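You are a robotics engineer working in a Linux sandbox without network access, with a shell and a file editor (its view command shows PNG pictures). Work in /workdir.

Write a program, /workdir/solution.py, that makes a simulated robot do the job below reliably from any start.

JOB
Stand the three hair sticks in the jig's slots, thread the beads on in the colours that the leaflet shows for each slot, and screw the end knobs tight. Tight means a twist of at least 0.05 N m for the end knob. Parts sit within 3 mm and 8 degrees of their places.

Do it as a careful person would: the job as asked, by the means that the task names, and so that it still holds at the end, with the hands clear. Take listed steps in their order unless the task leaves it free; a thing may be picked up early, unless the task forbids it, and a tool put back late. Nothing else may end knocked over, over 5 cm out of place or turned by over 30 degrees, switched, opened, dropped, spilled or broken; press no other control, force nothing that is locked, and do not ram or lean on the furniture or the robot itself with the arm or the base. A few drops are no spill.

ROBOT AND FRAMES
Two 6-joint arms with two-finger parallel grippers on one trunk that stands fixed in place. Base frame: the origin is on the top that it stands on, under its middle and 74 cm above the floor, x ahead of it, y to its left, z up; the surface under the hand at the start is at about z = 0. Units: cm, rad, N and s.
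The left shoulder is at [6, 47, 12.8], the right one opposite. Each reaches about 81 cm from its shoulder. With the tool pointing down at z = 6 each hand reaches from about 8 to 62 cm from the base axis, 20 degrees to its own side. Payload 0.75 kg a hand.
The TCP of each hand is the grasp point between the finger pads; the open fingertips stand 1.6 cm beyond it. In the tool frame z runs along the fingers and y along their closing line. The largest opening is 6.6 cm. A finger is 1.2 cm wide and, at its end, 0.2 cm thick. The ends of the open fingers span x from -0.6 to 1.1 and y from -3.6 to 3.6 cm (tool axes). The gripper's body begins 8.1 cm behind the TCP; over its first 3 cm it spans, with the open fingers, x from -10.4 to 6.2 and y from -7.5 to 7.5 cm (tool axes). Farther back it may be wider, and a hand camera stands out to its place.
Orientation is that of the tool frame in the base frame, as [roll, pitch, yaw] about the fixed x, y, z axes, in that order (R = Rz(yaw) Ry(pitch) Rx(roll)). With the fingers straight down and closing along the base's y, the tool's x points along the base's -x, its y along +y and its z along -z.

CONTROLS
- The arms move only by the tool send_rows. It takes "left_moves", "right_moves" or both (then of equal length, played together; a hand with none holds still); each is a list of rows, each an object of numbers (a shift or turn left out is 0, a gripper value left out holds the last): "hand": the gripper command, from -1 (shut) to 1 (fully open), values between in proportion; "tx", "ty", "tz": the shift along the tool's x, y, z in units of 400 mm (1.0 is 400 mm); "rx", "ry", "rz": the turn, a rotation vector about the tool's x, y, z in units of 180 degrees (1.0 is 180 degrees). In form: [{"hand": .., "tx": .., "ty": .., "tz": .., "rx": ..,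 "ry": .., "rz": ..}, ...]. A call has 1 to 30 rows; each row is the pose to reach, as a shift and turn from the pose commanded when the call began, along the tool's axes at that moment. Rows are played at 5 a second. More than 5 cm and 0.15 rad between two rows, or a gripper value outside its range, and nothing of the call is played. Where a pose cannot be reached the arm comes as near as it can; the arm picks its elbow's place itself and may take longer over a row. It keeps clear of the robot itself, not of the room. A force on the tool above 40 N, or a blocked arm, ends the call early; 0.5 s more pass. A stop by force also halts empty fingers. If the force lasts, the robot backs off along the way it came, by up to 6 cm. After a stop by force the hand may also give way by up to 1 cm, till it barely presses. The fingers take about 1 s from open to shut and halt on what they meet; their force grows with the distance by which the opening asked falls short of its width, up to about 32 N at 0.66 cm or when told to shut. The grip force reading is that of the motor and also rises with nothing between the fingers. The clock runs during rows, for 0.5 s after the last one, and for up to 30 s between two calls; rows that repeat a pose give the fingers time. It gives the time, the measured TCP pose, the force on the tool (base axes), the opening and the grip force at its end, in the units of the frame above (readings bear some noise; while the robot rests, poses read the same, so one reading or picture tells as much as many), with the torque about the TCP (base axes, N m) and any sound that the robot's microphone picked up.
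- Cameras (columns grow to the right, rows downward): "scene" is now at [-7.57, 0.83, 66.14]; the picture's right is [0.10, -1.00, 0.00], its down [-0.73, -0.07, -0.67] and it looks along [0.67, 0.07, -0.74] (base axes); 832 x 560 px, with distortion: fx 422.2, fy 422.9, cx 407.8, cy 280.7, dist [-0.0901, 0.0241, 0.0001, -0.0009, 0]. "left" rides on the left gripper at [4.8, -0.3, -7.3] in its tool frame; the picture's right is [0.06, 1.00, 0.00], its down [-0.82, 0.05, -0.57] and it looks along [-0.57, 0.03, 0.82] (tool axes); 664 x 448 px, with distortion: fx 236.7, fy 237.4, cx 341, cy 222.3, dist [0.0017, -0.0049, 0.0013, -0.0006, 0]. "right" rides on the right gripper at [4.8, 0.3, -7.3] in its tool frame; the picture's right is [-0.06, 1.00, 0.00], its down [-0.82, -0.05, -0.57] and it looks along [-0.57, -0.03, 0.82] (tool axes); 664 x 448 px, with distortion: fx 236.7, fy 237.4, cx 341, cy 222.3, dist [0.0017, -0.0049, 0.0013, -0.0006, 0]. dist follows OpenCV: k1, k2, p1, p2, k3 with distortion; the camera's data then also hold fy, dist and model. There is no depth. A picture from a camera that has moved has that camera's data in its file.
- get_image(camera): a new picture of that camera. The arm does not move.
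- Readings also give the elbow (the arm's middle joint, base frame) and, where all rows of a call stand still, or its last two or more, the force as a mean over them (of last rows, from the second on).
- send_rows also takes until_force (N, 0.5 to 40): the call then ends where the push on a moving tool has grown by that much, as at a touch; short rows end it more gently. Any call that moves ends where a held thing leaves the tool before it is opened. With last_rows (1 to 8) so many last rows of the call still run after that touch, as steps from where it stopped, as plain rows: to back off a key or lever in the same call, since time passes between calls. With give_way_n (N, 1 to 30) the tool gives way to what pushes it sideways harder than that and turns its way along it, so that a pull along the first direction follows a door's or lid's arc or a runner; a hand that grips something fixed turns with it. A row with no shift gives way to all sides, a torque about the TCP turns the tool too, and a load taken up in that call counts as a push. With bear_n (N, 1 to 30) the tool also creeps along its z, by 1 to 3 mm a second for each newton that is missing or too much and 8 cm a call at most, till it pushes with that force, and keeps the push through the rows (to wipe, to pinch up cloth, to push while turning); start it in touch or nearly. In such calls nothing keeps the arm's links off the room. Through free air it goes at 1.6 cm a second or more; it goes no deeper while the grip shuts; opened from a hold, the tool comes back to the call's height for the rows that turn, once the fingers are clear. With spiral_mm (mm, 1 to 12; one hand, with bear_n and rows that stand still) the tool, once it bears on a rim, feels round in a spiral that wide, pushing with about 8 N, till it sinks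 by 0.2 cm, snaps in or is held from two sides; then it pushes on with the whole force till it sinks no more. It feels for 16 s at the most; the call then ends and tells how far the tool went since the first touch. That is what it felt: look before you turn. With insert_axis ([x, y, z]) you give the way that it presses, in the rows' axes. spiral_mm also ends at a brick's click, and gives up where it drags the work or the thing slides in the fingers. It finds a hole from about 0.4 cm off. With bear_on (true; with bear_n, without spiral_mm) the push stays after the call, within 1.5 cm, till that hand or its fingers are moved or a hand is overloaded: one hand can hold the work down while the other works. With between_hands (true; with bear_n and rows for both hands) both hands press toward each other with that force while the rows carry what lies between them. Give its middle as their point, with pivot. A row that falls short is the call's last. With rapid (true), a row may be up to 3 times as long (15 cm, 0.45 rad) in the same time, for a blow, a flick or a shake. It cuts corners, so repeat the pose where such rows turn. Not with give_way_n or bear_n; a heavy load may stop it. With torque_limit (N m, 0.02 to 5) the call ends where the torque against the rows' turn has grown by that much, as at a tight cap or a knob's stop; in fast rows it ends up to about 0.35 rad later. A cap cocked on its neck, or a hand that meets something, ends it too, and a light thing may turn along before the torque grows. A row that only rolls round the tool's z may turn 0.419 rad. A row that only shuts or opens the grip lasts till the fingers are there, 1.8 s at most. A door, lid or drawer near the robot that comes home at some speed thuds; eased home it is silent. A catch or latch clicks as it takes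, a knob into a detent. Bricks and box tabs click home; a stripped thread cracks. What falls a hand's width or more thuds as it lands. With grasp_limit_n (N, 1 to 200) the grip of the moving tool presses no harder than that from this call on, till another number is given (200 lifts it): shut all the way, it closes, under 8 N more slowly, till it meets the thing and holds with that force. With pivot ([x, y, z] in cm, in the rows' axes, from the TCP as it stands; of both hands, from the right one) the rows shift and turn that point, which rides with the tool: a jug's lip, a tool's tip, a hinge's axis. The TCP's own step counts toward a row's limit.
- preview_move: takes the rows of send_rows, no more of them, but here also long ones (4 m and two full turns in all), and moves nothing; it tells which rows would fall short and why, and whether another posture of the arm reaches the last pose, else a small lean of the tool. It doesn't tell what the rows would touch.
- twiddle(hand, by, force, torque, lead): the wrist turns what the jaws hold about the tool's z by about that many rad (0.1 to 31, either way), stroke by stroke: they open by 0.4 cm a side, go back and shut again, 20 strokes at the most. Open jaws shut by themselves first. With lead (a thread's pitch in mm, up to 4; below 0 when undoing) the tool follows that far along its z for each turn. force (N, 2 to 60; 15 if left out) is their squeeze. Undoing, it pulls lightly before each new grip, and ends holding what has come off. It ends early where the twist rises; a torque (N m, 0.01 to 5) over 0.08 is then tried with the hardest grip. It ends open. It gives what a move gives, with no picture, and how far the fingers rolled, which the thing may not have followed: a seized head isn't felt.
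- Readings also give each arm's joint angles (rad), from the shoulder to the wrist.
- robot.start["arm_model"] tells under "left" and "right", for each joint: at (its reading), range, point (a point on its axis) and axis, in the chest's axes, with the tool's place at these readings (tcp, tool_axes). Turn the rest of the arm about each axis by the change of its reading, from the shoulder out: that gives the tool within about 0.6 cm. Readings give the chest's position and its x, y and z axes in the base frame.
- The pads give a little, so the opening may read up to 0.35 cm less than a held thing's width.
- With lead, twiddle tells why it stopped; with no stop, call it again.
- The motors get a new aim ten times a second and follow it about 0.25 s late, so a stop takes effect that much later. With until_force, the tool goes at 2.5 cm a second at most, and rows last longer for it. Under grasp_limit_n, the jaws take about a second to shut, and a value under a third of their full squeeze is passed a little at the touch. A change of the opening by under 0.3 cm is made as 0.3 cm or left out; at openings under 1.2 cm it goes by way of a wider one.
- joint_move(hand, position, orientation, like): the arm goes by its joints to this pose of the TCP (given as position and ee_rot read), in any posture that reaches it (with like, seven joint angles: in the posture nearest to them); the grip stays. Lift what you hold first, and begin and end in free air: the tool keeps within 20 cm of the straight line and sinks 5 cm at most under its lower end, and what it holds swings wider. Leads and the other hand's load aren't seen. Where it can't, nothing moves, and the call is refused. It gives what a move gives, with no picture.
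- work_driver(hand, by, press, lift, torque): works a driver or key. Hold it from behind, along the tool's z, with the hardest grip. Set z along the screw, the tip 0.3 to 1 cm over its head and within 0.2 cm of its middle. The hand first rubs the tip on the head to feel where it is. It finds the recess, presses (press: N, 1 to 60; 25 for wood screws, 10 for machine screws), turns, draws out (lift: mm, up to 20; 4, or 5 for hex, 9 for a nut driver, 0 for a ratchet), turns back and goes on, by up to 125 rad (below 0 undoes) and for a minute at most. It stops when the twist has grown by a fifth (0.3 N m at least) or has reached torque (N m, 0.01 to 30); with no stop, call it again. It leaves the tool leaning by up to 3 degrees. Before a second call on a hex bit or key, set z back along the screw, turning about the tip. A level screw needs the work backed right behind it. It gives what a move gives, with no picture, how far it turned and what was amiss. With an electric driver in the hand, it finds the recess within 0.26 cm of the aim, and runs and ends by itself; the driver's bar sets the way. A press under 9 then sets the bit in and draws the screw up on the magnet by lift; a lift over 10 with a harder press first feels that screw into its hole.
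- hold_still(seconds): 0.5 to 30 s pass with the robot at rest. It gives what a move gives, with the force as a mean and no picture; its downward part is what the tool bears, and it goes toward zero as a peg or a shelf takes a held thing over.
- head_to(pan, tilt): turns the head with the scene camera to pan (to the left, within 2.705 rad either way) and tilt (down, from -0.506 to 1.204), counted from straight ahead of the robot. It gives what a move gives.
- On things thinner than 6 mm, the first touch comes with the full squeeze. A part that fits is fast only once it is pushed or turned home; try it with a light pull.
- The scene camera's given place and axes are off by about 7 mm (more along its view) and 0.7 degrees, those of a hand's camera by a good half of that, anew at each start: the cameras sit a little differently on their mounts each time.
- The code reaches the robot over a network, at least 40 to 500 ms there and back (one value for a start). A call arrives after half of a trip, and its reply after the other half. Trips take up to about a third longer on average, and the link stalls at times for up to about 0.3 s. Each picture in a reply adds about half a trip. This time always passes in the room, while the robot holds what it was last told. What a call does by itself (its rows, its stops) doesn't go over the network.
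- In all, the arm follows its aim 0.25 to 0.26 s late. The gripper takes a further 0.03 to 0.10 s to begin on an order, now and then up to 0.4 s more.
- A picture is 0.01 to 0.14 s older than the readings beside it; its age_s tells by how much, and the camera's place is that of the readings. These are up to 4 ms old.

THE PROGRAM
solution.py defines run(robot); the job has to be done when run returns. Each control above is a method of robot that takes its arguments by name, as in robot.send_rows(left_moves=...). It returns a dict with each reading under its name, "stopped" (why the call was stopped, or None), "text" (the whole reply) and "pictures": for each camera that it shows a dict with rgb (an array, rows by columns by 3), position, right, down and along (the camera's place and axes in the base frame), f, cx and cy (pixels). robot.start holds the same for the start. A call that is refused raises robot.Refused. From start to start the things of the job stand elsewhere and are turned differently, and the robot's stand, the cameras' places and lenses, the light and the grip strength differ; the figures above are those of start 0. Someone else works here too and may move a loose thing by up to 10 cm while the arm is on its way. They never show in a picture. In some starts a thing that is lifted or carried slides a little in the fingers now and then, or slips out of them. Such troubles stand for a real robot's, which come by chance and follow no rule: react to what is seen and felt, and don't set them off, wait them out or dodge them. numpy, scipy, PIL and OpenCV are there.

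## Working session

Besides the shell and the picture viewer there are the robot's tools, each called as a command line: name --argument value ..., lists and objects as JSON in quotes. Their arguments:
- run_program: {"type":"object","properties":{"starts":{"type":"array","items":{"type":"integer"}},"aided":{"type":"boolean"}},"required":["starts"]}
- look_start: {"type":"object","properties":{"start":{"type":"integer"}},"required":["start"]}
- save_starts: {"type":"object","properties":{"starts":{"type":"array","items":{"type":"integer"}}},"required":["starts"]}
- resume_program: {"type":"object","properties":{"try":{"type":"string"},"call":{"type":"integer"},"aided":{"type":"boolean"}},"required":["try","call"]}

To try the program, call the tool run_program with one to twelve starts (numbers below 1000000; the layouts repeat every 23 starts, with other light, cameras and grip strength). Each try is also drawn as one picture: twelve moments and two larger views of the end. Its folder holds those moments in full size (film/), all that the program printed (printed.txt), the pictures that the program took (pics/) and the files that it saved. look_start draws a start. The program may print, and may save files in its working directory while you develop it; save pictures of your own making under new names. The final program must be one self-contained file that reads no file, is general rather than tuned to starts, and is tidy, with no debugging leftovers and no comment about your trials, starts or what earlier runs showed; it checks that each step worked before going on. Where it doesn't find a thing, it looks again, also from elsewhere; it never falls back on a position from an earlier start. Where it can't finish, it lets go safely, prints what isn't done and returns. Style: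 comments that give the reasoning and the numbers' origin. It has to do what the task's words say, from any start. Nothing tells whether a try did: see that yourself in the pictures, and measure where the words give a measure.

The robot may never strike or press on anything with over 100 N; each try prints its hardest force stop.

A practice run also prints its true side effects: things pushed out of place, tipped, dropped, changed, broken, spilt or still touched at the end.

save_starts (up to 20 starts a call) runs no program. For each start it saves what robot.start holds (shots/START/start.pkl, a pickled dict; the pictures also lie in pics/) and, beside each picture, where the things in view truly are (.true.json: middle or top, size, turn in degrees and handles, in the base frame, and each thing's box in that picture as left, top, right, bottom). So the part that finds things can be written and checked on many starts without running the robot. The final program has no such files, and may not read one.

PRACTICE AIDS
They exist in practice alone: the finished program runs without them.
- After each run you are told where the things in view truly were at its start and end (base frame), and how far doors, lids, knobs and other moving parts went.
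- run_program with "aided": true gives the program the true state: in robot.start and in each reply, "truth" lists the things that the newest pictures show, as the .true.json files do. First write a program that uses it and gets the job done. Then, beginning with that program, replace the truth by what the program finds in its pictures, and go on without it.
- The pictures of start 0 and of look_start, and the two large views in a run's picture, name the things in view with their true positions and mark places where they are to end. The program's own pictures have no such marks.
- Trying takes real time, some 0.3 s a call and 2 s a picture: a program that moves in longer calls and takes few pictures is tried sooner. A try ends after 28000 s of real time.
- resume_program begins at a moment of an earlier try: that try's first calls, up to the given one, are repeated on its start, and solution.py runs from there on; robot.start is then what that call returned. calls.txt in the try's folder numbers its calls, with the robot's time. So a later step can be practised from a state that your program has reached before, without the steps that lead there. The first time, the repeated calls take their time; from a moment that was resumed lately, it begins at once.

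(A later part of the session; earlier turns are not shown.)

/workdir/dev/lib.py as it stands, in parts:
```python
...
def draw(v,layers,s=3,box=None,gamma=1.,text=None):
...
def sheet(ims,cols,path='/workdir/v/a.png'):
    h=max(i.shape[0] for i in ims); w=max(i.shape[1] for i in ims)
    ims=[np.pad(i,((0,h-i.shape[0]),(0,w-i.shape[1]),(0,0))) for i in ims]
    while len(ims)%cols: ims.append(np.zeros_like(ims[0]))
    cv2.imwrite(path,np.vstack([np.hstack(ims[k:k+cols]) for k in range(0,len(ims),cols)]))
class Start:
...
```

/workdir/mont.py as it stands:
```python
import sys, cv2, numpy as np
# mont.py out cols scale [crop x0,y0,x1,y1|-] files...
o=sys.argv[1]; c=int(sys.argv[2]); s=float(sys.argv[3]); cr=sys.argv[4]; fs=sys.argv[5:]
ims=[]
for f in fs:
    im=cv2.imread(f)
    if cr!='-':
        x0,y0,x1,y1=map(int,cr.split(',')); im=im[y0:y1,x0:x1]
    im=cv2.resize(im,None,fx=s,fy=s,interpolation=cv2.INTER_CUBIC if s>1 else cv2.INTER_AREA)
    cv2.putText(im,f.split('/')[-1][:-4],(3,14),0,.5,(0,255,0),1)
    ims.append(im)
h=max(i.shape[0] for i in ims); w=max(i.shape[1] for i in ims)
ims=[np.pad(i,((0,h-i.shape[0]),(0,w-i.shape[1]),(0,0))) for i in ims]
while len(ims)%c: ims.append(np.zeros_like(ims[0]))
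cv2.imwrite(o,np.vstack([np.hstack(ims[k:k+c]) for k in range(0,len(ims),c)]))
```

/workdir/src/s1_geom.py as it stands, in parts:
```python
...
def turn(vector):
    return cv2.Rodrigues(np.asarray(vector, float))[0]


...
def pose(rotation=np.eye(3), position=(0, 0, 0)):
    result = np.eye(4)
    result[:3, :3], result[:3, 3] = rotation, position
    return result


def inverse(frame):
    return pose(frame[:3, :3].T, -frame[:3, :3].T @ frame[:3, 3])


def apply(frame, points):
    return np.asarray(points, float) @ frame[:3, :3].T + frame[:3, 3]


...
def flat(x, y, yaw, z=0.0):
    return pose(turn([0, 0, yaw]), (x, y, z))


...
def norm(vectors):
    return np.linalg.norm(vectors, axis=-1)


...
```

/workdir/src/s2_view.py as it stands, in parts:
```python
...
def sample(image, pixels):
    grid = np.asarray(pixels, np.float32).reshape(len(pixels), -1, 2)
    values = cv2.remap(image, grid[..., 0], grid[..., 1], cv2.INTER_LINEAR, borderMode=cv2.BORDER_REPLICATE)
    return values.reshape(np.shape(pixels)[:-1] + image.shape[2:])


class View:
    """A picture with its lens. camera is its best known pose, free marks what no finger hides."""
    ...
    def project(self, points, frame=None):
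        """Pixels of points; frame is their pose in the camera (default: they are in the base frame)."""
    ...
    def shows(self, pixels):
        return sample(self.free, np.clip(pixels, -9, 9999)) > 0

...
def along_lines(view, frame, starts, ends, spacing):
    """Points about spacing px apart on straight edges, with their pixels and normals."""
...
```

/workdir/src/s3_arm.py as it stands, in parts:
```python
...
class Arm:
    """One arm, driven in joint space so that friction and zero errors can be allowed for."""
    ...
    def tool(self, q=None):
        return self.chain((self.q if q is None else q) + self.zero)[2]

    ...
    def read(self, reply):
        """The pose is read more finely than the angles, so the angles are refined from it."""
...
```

```bash
cd /workdir; cat > src/s4_models.py <<'E'


# ---------------------------------------------------------------- what the things look like
# Sizes were measured in calibrated pictures of the kit and of the hand.

PLATE = np.array([4.15, 9.44, 1.33])        # the jig's plate: half depth, half length, top
BLOCK = np.array([1.59, 8.18, 5.6])         # the block on it
SLOTS = (5.8, 0.0, -5.8)                    # y of slots 1, 2 and 3, marked by as many red dots
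DOTS = np.array([(-2.89, y, PLATE[2]) for y in (5.8, 0.45, -0.45, -4.9, -5.8, -6.7)])
FINGERTIP = 1.6                             # beyond the TCP


def ring(radius, z, count=32, phase=0.0):
    angle = phase + np.arange(count) * 2 * np.pi / count
    return np.c_[radius * np.cos(angle), radius * np.sin(angle), np.full(count, z)]


def rectangle(x, y, z):
    return np.array([(-x, -y, z), (x, -y, z), (x, y, z), (-x, y, z)])


def select(keep, *arrays):
    return tuple(array[keep] for array in arrays)


def finger_corners(opening, side):
    """Near and far corner of a fingertip, its inner edge's far end, and its outer edge's two ends."""
    corners = np.array([(0.79, 0, FINGERTIP), (-0.19, 0, FINGERTIP), (-2.62, 0.68, -5),
                        (0.79, 0.2, FINGERTIP), (1.61, 1.97, -2.5)])
    return (corners + [0, opening / 2, 0]) * [1, side, 1]


def finger_edges(opening):
    def edges(view, frame):
        starts, ends = [], []
        for side in (-1, 1):
            near, far, inner, tip, outer = finger_corners(opening, side)
            for a, b, share in ((near, far, 0.85), (far, inner, 0.6), (tip, outer, 0.7)):
                starts.append(a + 0.1 * (b - a))
                ends.append(a + share * (b - a))
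        return along_lines(view, frame, starts, ends, 3)
    return edges


def mask_fingers(view, mount, opening):
    """Blanks each finger and the round boss at its root."""
    for side in (-1, 1):
        corners = finger_corners(opening, side)
        root = np.array([(2.4, 2.3, -5), (2.5, 0.6, -5.5), (-3.2, 0.7, -6.5), (-3.2, 4, -7.5), (2.5, 4, -7.5)])
        boss = np.vstack([ring(1.25, y, 12)[:, [0, 2, 1]] + [2.1, 0, -5.2] for y in (0.6, 2.7)])
        for piece in (corners, boss):
            shifted = [(extra + [0, opening / 2, 0]) * [1, side, 1] for extra in (root, boss)]
            cloud = np.vstack([corners, shifted[0]]) if piece is corners else shifted[1]
            hull = cv2.convexHull(np.round(view.project(cloud, inverse(mount))).astype(np.int32))
            cv2.fillConvexPoly(view.free, hull, 0)
    view.free = cv2.erode(view.free, np.ones((3, 3), np.uint8))


def jig_edges(view, frame):
    """The jig's clean edges: where a side face shows, the edge above it is too faint to use."""
    eye = inverse(frame)[:3, 3]
    facing = np.array([-eye[1], eye[0], eye[1], -eye[0]])
    loops = [(rectangle(*PLATE), facing < PLATE[[1, 0, 1, 0]]),
             (rectangle(*BLOCK), facing < BLOCK[[1, 0, 1, 0]] - 0.5),
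             (rectangle(*BLOCK[:2], PLATE[2]), facing > BLOCK[[1, 0, 1, 0]] + 2)]
    starts = np.vstack([loop[use] for loop, use in loops])
    ends = np.vstack([np.roll(loop, -1, 0)[use] for loop, use in loops])
    spacing = 1300 / norm(eye) / 15
    dots = [ring(0.286, 0, 12) + dot for dot in DOTS]
    parts = (along_lines(view, frame, starts, ends, spacing),
             along_lines(view, frame, np.vstack(dots), np.vstack([np.roll(d, -1, 0) for d in dots]), spacing / 2))
    points, pixels, normals = (np.concatenate(x) for x in zip(*parts))
    towards = eye - points + 1e-9
    low, high = ((BLOCK - 0.03) * [-1, -1, 0] - points) / towards, (BLOCK - 0.03 - points) / towards
    behind_block = np.maximum(np.minimum(low, high).max(1), 0) < np.maximum(low, high).min(1)
    clear = view.shows(pixels + 2 * normals) & view.shows(pixels - 2 * normals)
    return select(~behind_block & clear, points, pixels, normals)


def from_above(view, z, box, cell):
    """The picture redrawn on the level z over box (x0, x1, y0, y1), and where it is seen."""
    x, y = np.meshgrid(np.arange(box[0], box[1], cell), np.arange(box[2], box[3], cell), indexing="ij")
    points = apply(inverse(view.camera), np.stack([x, y, np.full_like(x, z)], -1))
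    pixels = view.project(points, np.eye(4))
    return sample(view.image, pixels), view.shows(pixels) & (norm(points[..., :2]) < 2 * points[..., 2])


def blurred(image, sigma):
    return cv2.GaussianBlur(np.float32(image), (0, 0), sigma)


def shifted(image, cells):
    return cv2.warpAffine(image, np.float32([[1, 0, -cells[1]], [0, 1, -cells[0]]]), image.shape[1::-1])


def find_jig(view, box, yaws):
    """Looks for the six red dots together with the three dark slots. Gives a score to 1 and a pose."""
    cell = 0.15
    plate, seen = from_above(view, PLATE[2], box, cell)
    red = blurred(np.log((plate[..., 0] + 20) / (plate[..., 1] + 20)), 1.3)
    red = np.float32(np.clip(cv2.morphologyEx(red, cv2.MORPH_TOPHAT, np.ones((9, 9))) / 0.3, 0, 1) * seen)
    block, seen = from_above(view, BLOCK[2], box, cell)
    dark = cv2.morphologyEx(blurred(np.log(block[..., 0] + 20), 1.5), cv2.MORPH_BLACKHAT, np.ones((11, 11)))
    dark = cv2.dilate(np.float32(np.clip(dark / 0.5, 0, 1) * seen), np.ones((7, 7)))
    near_red, best = cv2.dilate(red, np.ones((3, 3))), (-1, None)
    for yaw in yaws:
        rotation = turn([0, 0, yaw]) / cell
        dots = [shifted(near_red, rotation @ dot) for dot in DOTS]
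        slots = [shifted(dark, rotation @ [0, y, 0]) for y in SLOTS]
        gaps = np.max([shifted(red, rotation @ [DOTS[0, 0], y, 0]) for y in (-3, 3, 4.5, 7.1)], 0)
        score = blurred((np.mean(dots, 0) + np.min(dots, 0) + np.mean(slots, 0) + np.min(slots, 0)) / 4 - gaps / 2, 1)
        i, j = np.unravel_index(score.argmax(), score.shape)
        if score[i, j] > best[0]:
            best = score[i, j], flat(box[0] + i * cell, box[2] + j * cell, yaw)
    return best
E
cat > dev/f2.py <<'E'
exec(open('/workdir/dev/lib.py').read())
import time
def fit_mount(A,v):
    M=inverse(A.tool())@v.camera; tip=pose(position=(0,0,0))
    cue=lambda c:(ndimage.minimum_filter1d(c.max(2),7,axis=1)<90)
    f=Fit(finger_edges(A.width),[(v,M)],np.eye(4),[.45]*3+[.006]*3,(35,8,3,1.5),cue)
    return inverse(f.frame)@M,f.support
ims=[]
for st in (1,2,4,7,9,10,11):
    start,log=pickle.load(open(f'runs/006_start{st}/log.pkl','rb'))
    sv=View([e for e in log if e['tag']=='scene'][0]['r']['pictures']['scene'])
    sc,J=find_jig(sv,(15,55,-10,40),np.radians(np.arange(-45,46,3)))
    for side in('left','right'):
        A=Arm(Start(start),side); t=time.time(); A.mount,s=fit_mount(A,View(start['pictures'][side])); print(st,side,s.round(2),round(time.time()-t,2),end=' | ')
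        for e in log:
            if e['side']==side and e['tag'] in('survey','narrow'):
                A.read(e['prev']); v=View(e['r']['pictures'][side]); v.camera=A.tool()@A.mount; mask_fingers(v,A.mount,A.width)
                if e['tag']=='narrow':
                    if st==1: v.image[v.free==0]+=40; ims.append(draw(v,[],1))
                    continue
                x,y=J[:2,3]; sc,J1=find_jig(v,(x-14,x+14,y-16,y+16),np.radians(np.arange(-10,11,2.5)))
                f=Fit(jig_edges,[(v,v.camera)],J1,[.3,.3,1.,.05,.05,.03],(10,5,3,1.5,1.5))
                print('%.1f:%.2f/%d'%(sc,f.support,f.count),end=' ')
                if st==1 and f.count: v.image[v.free==0]+=40; ims.append(draw(v,[f.pixels[f.good],f.pixels[~f.good]],1))
        print()
sheet(ims[:1]+ims[4:6]+ims[-6:],3)
E
time python dev/f2.py
```

```text
1 left 0.96 0.02 | 0.2:0.19/40 0.7:1.00/383 0.5:0.88/68 0.8:0.99/242 0.9:0.98/310 0.8:0.95/313 1.0:0.99/201 0.6:1.00/141 0.3:0.21/80 0.2:0.09/23 0.6:0.99/226 0.9:0.95/302 
1 right 0.99 0.02 | 1.0:1.00/229 0.9:0.98/199 0.2:0.01/2 0.2:0.39/122 1.0:0.95/262 
2 left 0.95 0.02 | 0.4:1.00/118 0.7:1.00/471 0.2:0.25/46 0.7:1.00/269 0.7:0.97/283 0.7:1.00/331 0.7:0.98/168 0.2:1.00/99 0.7:0.95/289 0.3:0.14/37 0.7:0.99/335 0.7:0.98/248 
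2 right 0.99 0.02 | 0.2:0.17/5 0.8:0.90/183 0.3:0.19/32 0.2:0.42/109 0.8:0.98/264 
4 left 1.0 0.02 | 0.8:0.97/212 0.5:0.93/263 0.2:0.35/69 0.6:0.99/277 0.8:0.98/292 0.8:0.99/325 0.8:1.00/175 0.2:1.00/108 1.0:0.92/330 0.6:0.95/178 0.6:0.91/315 0.9:0.96/275 
4 right 0.99 0.02 | 0.2:0.43/77 0.5:0.53/111 0.3:0.54/82 0.3:0.55/94 0.5:0.70/184 
7 left 0.96 0.02 | 0.6:1.00/150 0.9:0.98/389 0.2:0.12/24 0.8:0.99/285 0.8:0.99/295 0.8:0.99/318 1.0:0.98/195 0.6:1.00/120 1.0:0.98/340 0.3:0.53/143 0.6:0.96/336 0.9:0.94/253 
7 right 1.0 0.02 | 0.6:0.96/154 1.0:0.99/195 0.2:0.20/47 0.1:0.17/50 1.0:0.98/250 
9 left 0.99 0.02 | 0.7:1.00/219 0.4:0.56/113 0.2:0.13/30 0.5:0.98/281 0.8:0.99/329 0.8:0.99/318 0.9:1.00/197 0.5:1.00/160 0.2:0.07/14 0.2:0.51/91 0.2:0.18/22 0.9:0.99/313 
9 right 1.0 0.02 | 0.6:1.00/185 0.8:0.96/194 0.3:0.32/49 0.3:0.29/63 0.6:0.98/211 
10 left 1.0 0.02 | 0.4:1.00/159 0.4:0.52/171 0.1:0.15/32 0.6:1.00/197 0.8:1.00/308 0.8:0.95/309 1.0:1.00/197 0.6:0.99/161 0.9:0.96/237 0.3:0.96/153 0.6:0.88/243 0.9:0.98/281 
10 right 1.0 0.02 | 0.6:0.99/163 1.0:0.86/176 0.2:0.21/22 0.4:0.62/110 1.0:1.00/259 
11 left 0.96 0.02 | 0.3:0.96/158 0.5:0.50/202 0.1:0.63/144 0.4:0.98/216 0.9:0.95/371 0.7:0.97/283 0.6:0.96/190 0.5:0.98/169 0.4:0.44/97 0.3:0.91/147 0.4:0.17/49 0.9:0.98/306 
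11 right 0.98 0.02 | 0.5:1.00/157 1.0:0.98/203 0.3:0.16/19 0.3:0.10/16 0.6:0.96/209 
real	0m8.100s
user	0m15.395s
sys	0m0.132s
```

View /workdir/v/a.png

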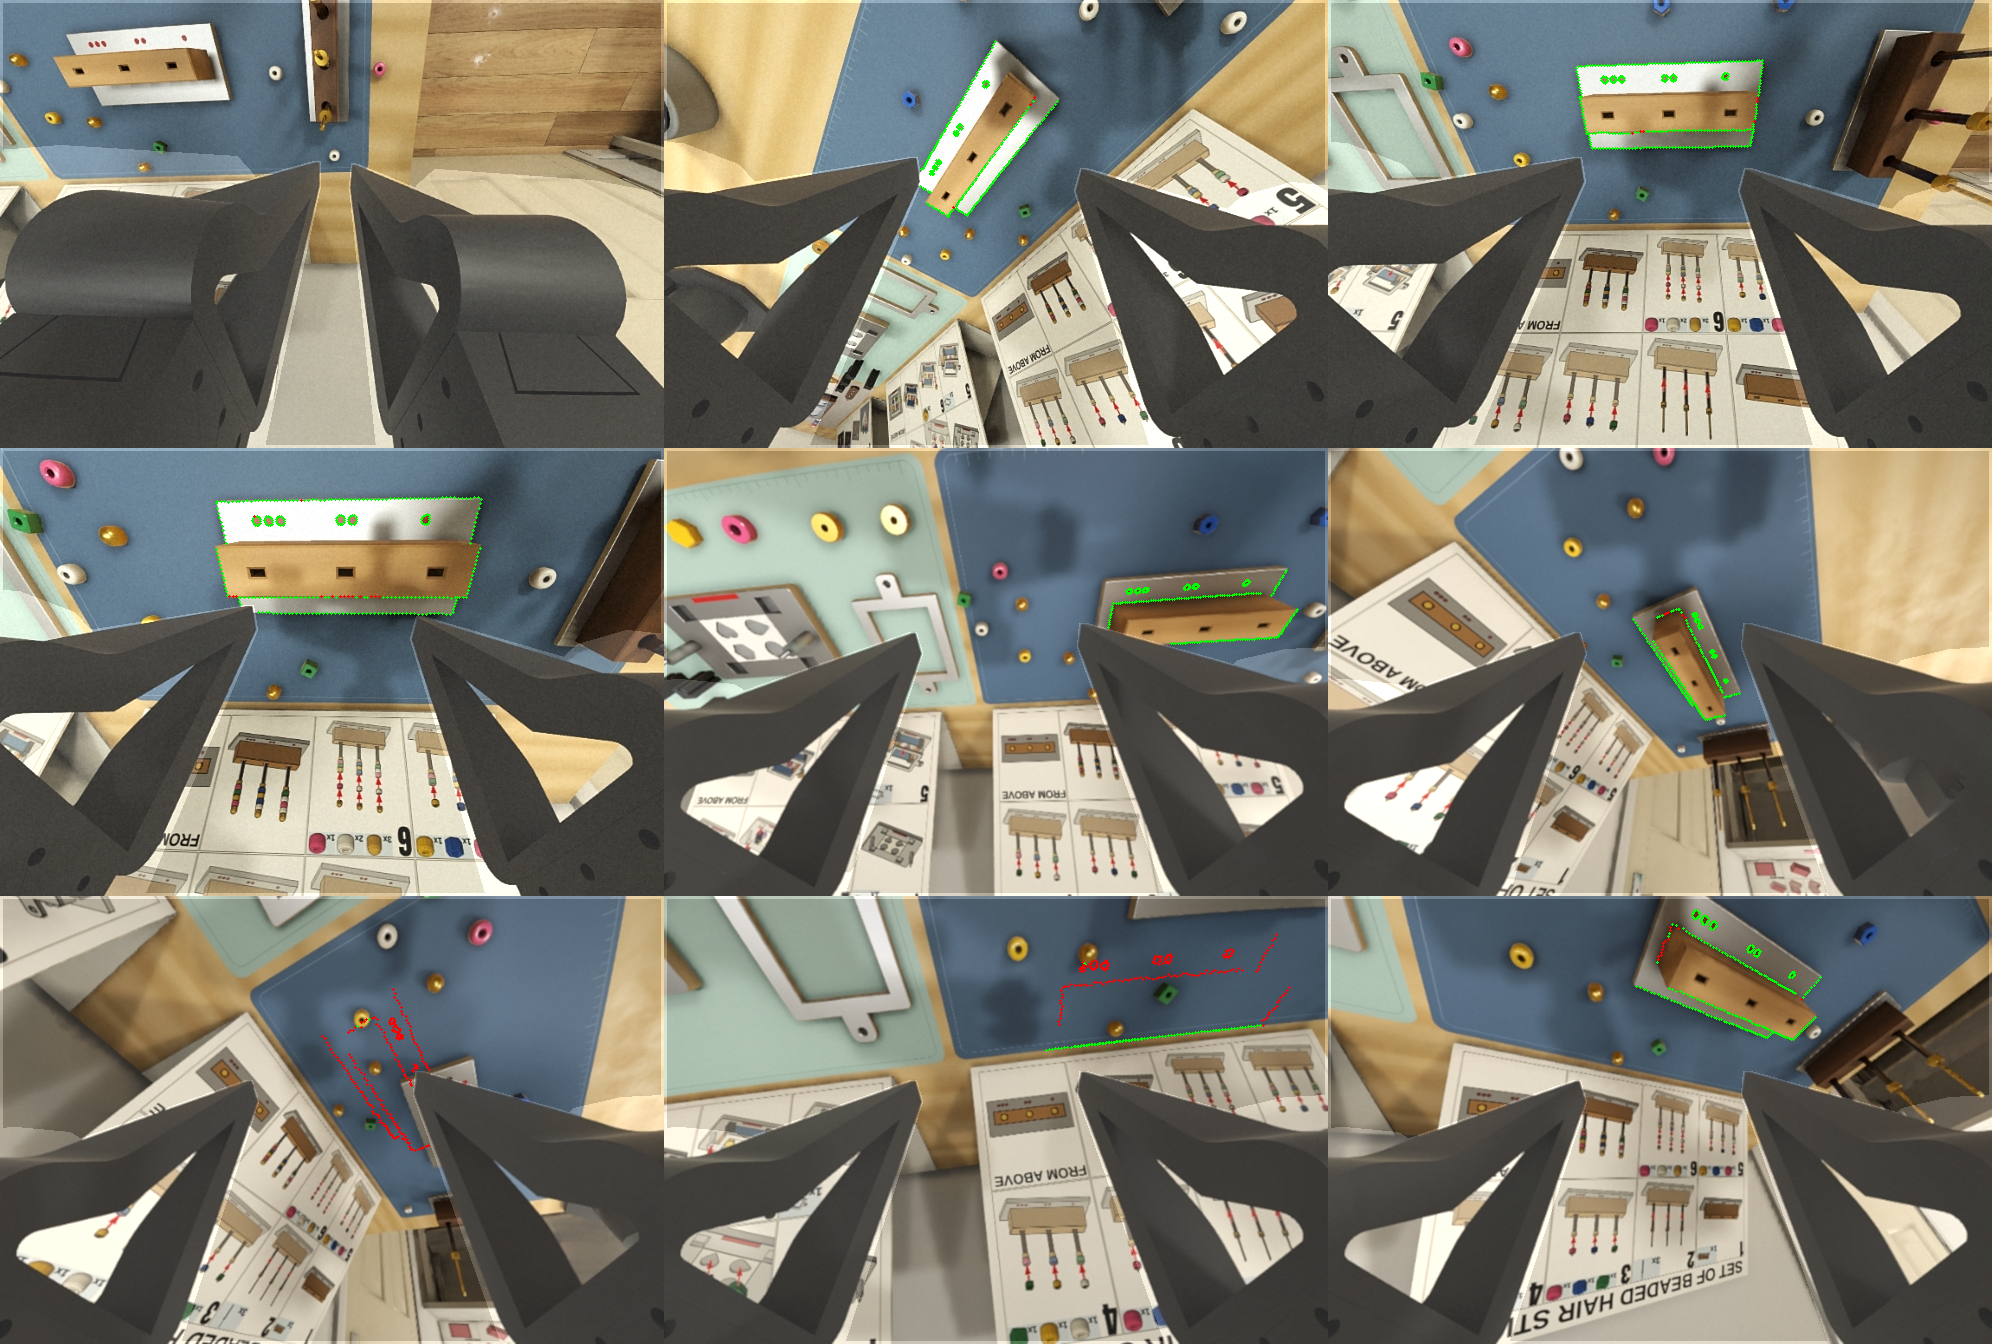

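```bash
cd /workdir; cat > dev/h1.py <<'E'
exec(open('/workdir/dev/lib.py').read())
log=pickle.load(open('runs/005_start0/log.pkl','rb')); start=log[0]['r'] if 'arm_model' in log[0]['r'] else pickle.load(open('shots/0/start.pkl','rb'))
A=Arm(Start(start),'left'); ims=[]
for e in log:
    if e['tag']=='pic' and 'right' in e['r']['pictures']:
        v=View(e['r']['pictures']['right']); A.read(e['prev']); ims.append(draw(v,[],2,(130,130,560,448),.45))
s=pickle.load(open('shots/0/start.pkl','rb')); v=View(s['pictures']['scene'])
sheet([ims[-2],ims[-1],draw(v,[],4,(0,10,215,210),.45),draw(v,[],4,(650,140,832,330),.45)],2)
E
python dev/h1.py
```

```text
(no output)
```

View /workdir/v/a.png

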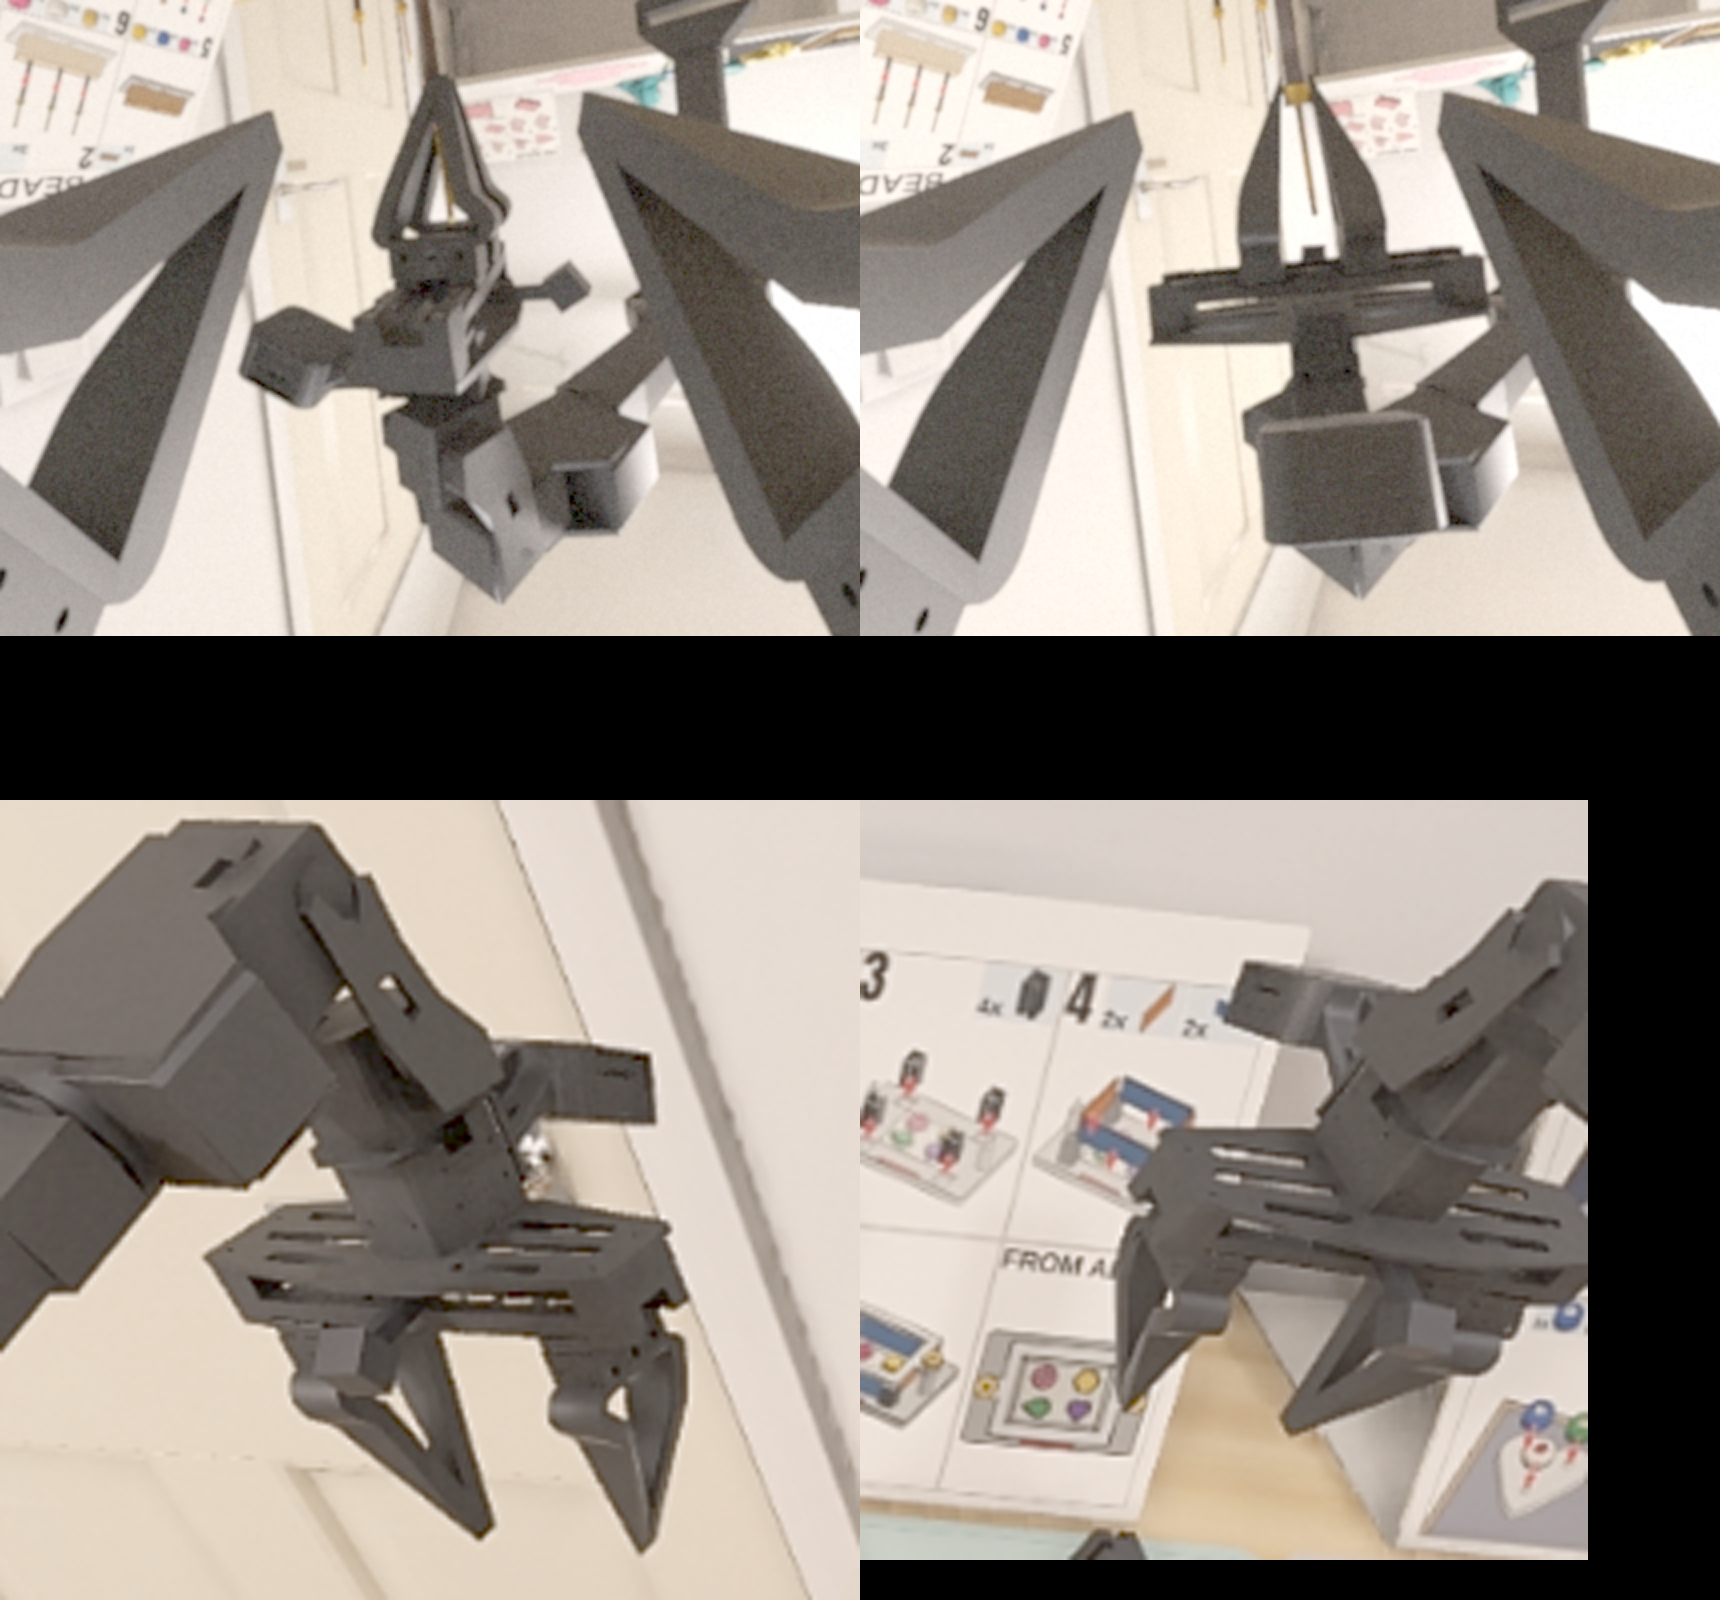

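```bash
cd /workdir; python mont.py v/a.png 3 1 80,70,740,500 $(for s in 0 1 2 3 4 5 6 7 8 9 10 11; do echo shots/$s/pics/000_scene.png; done)
```

```text
(no output)
```

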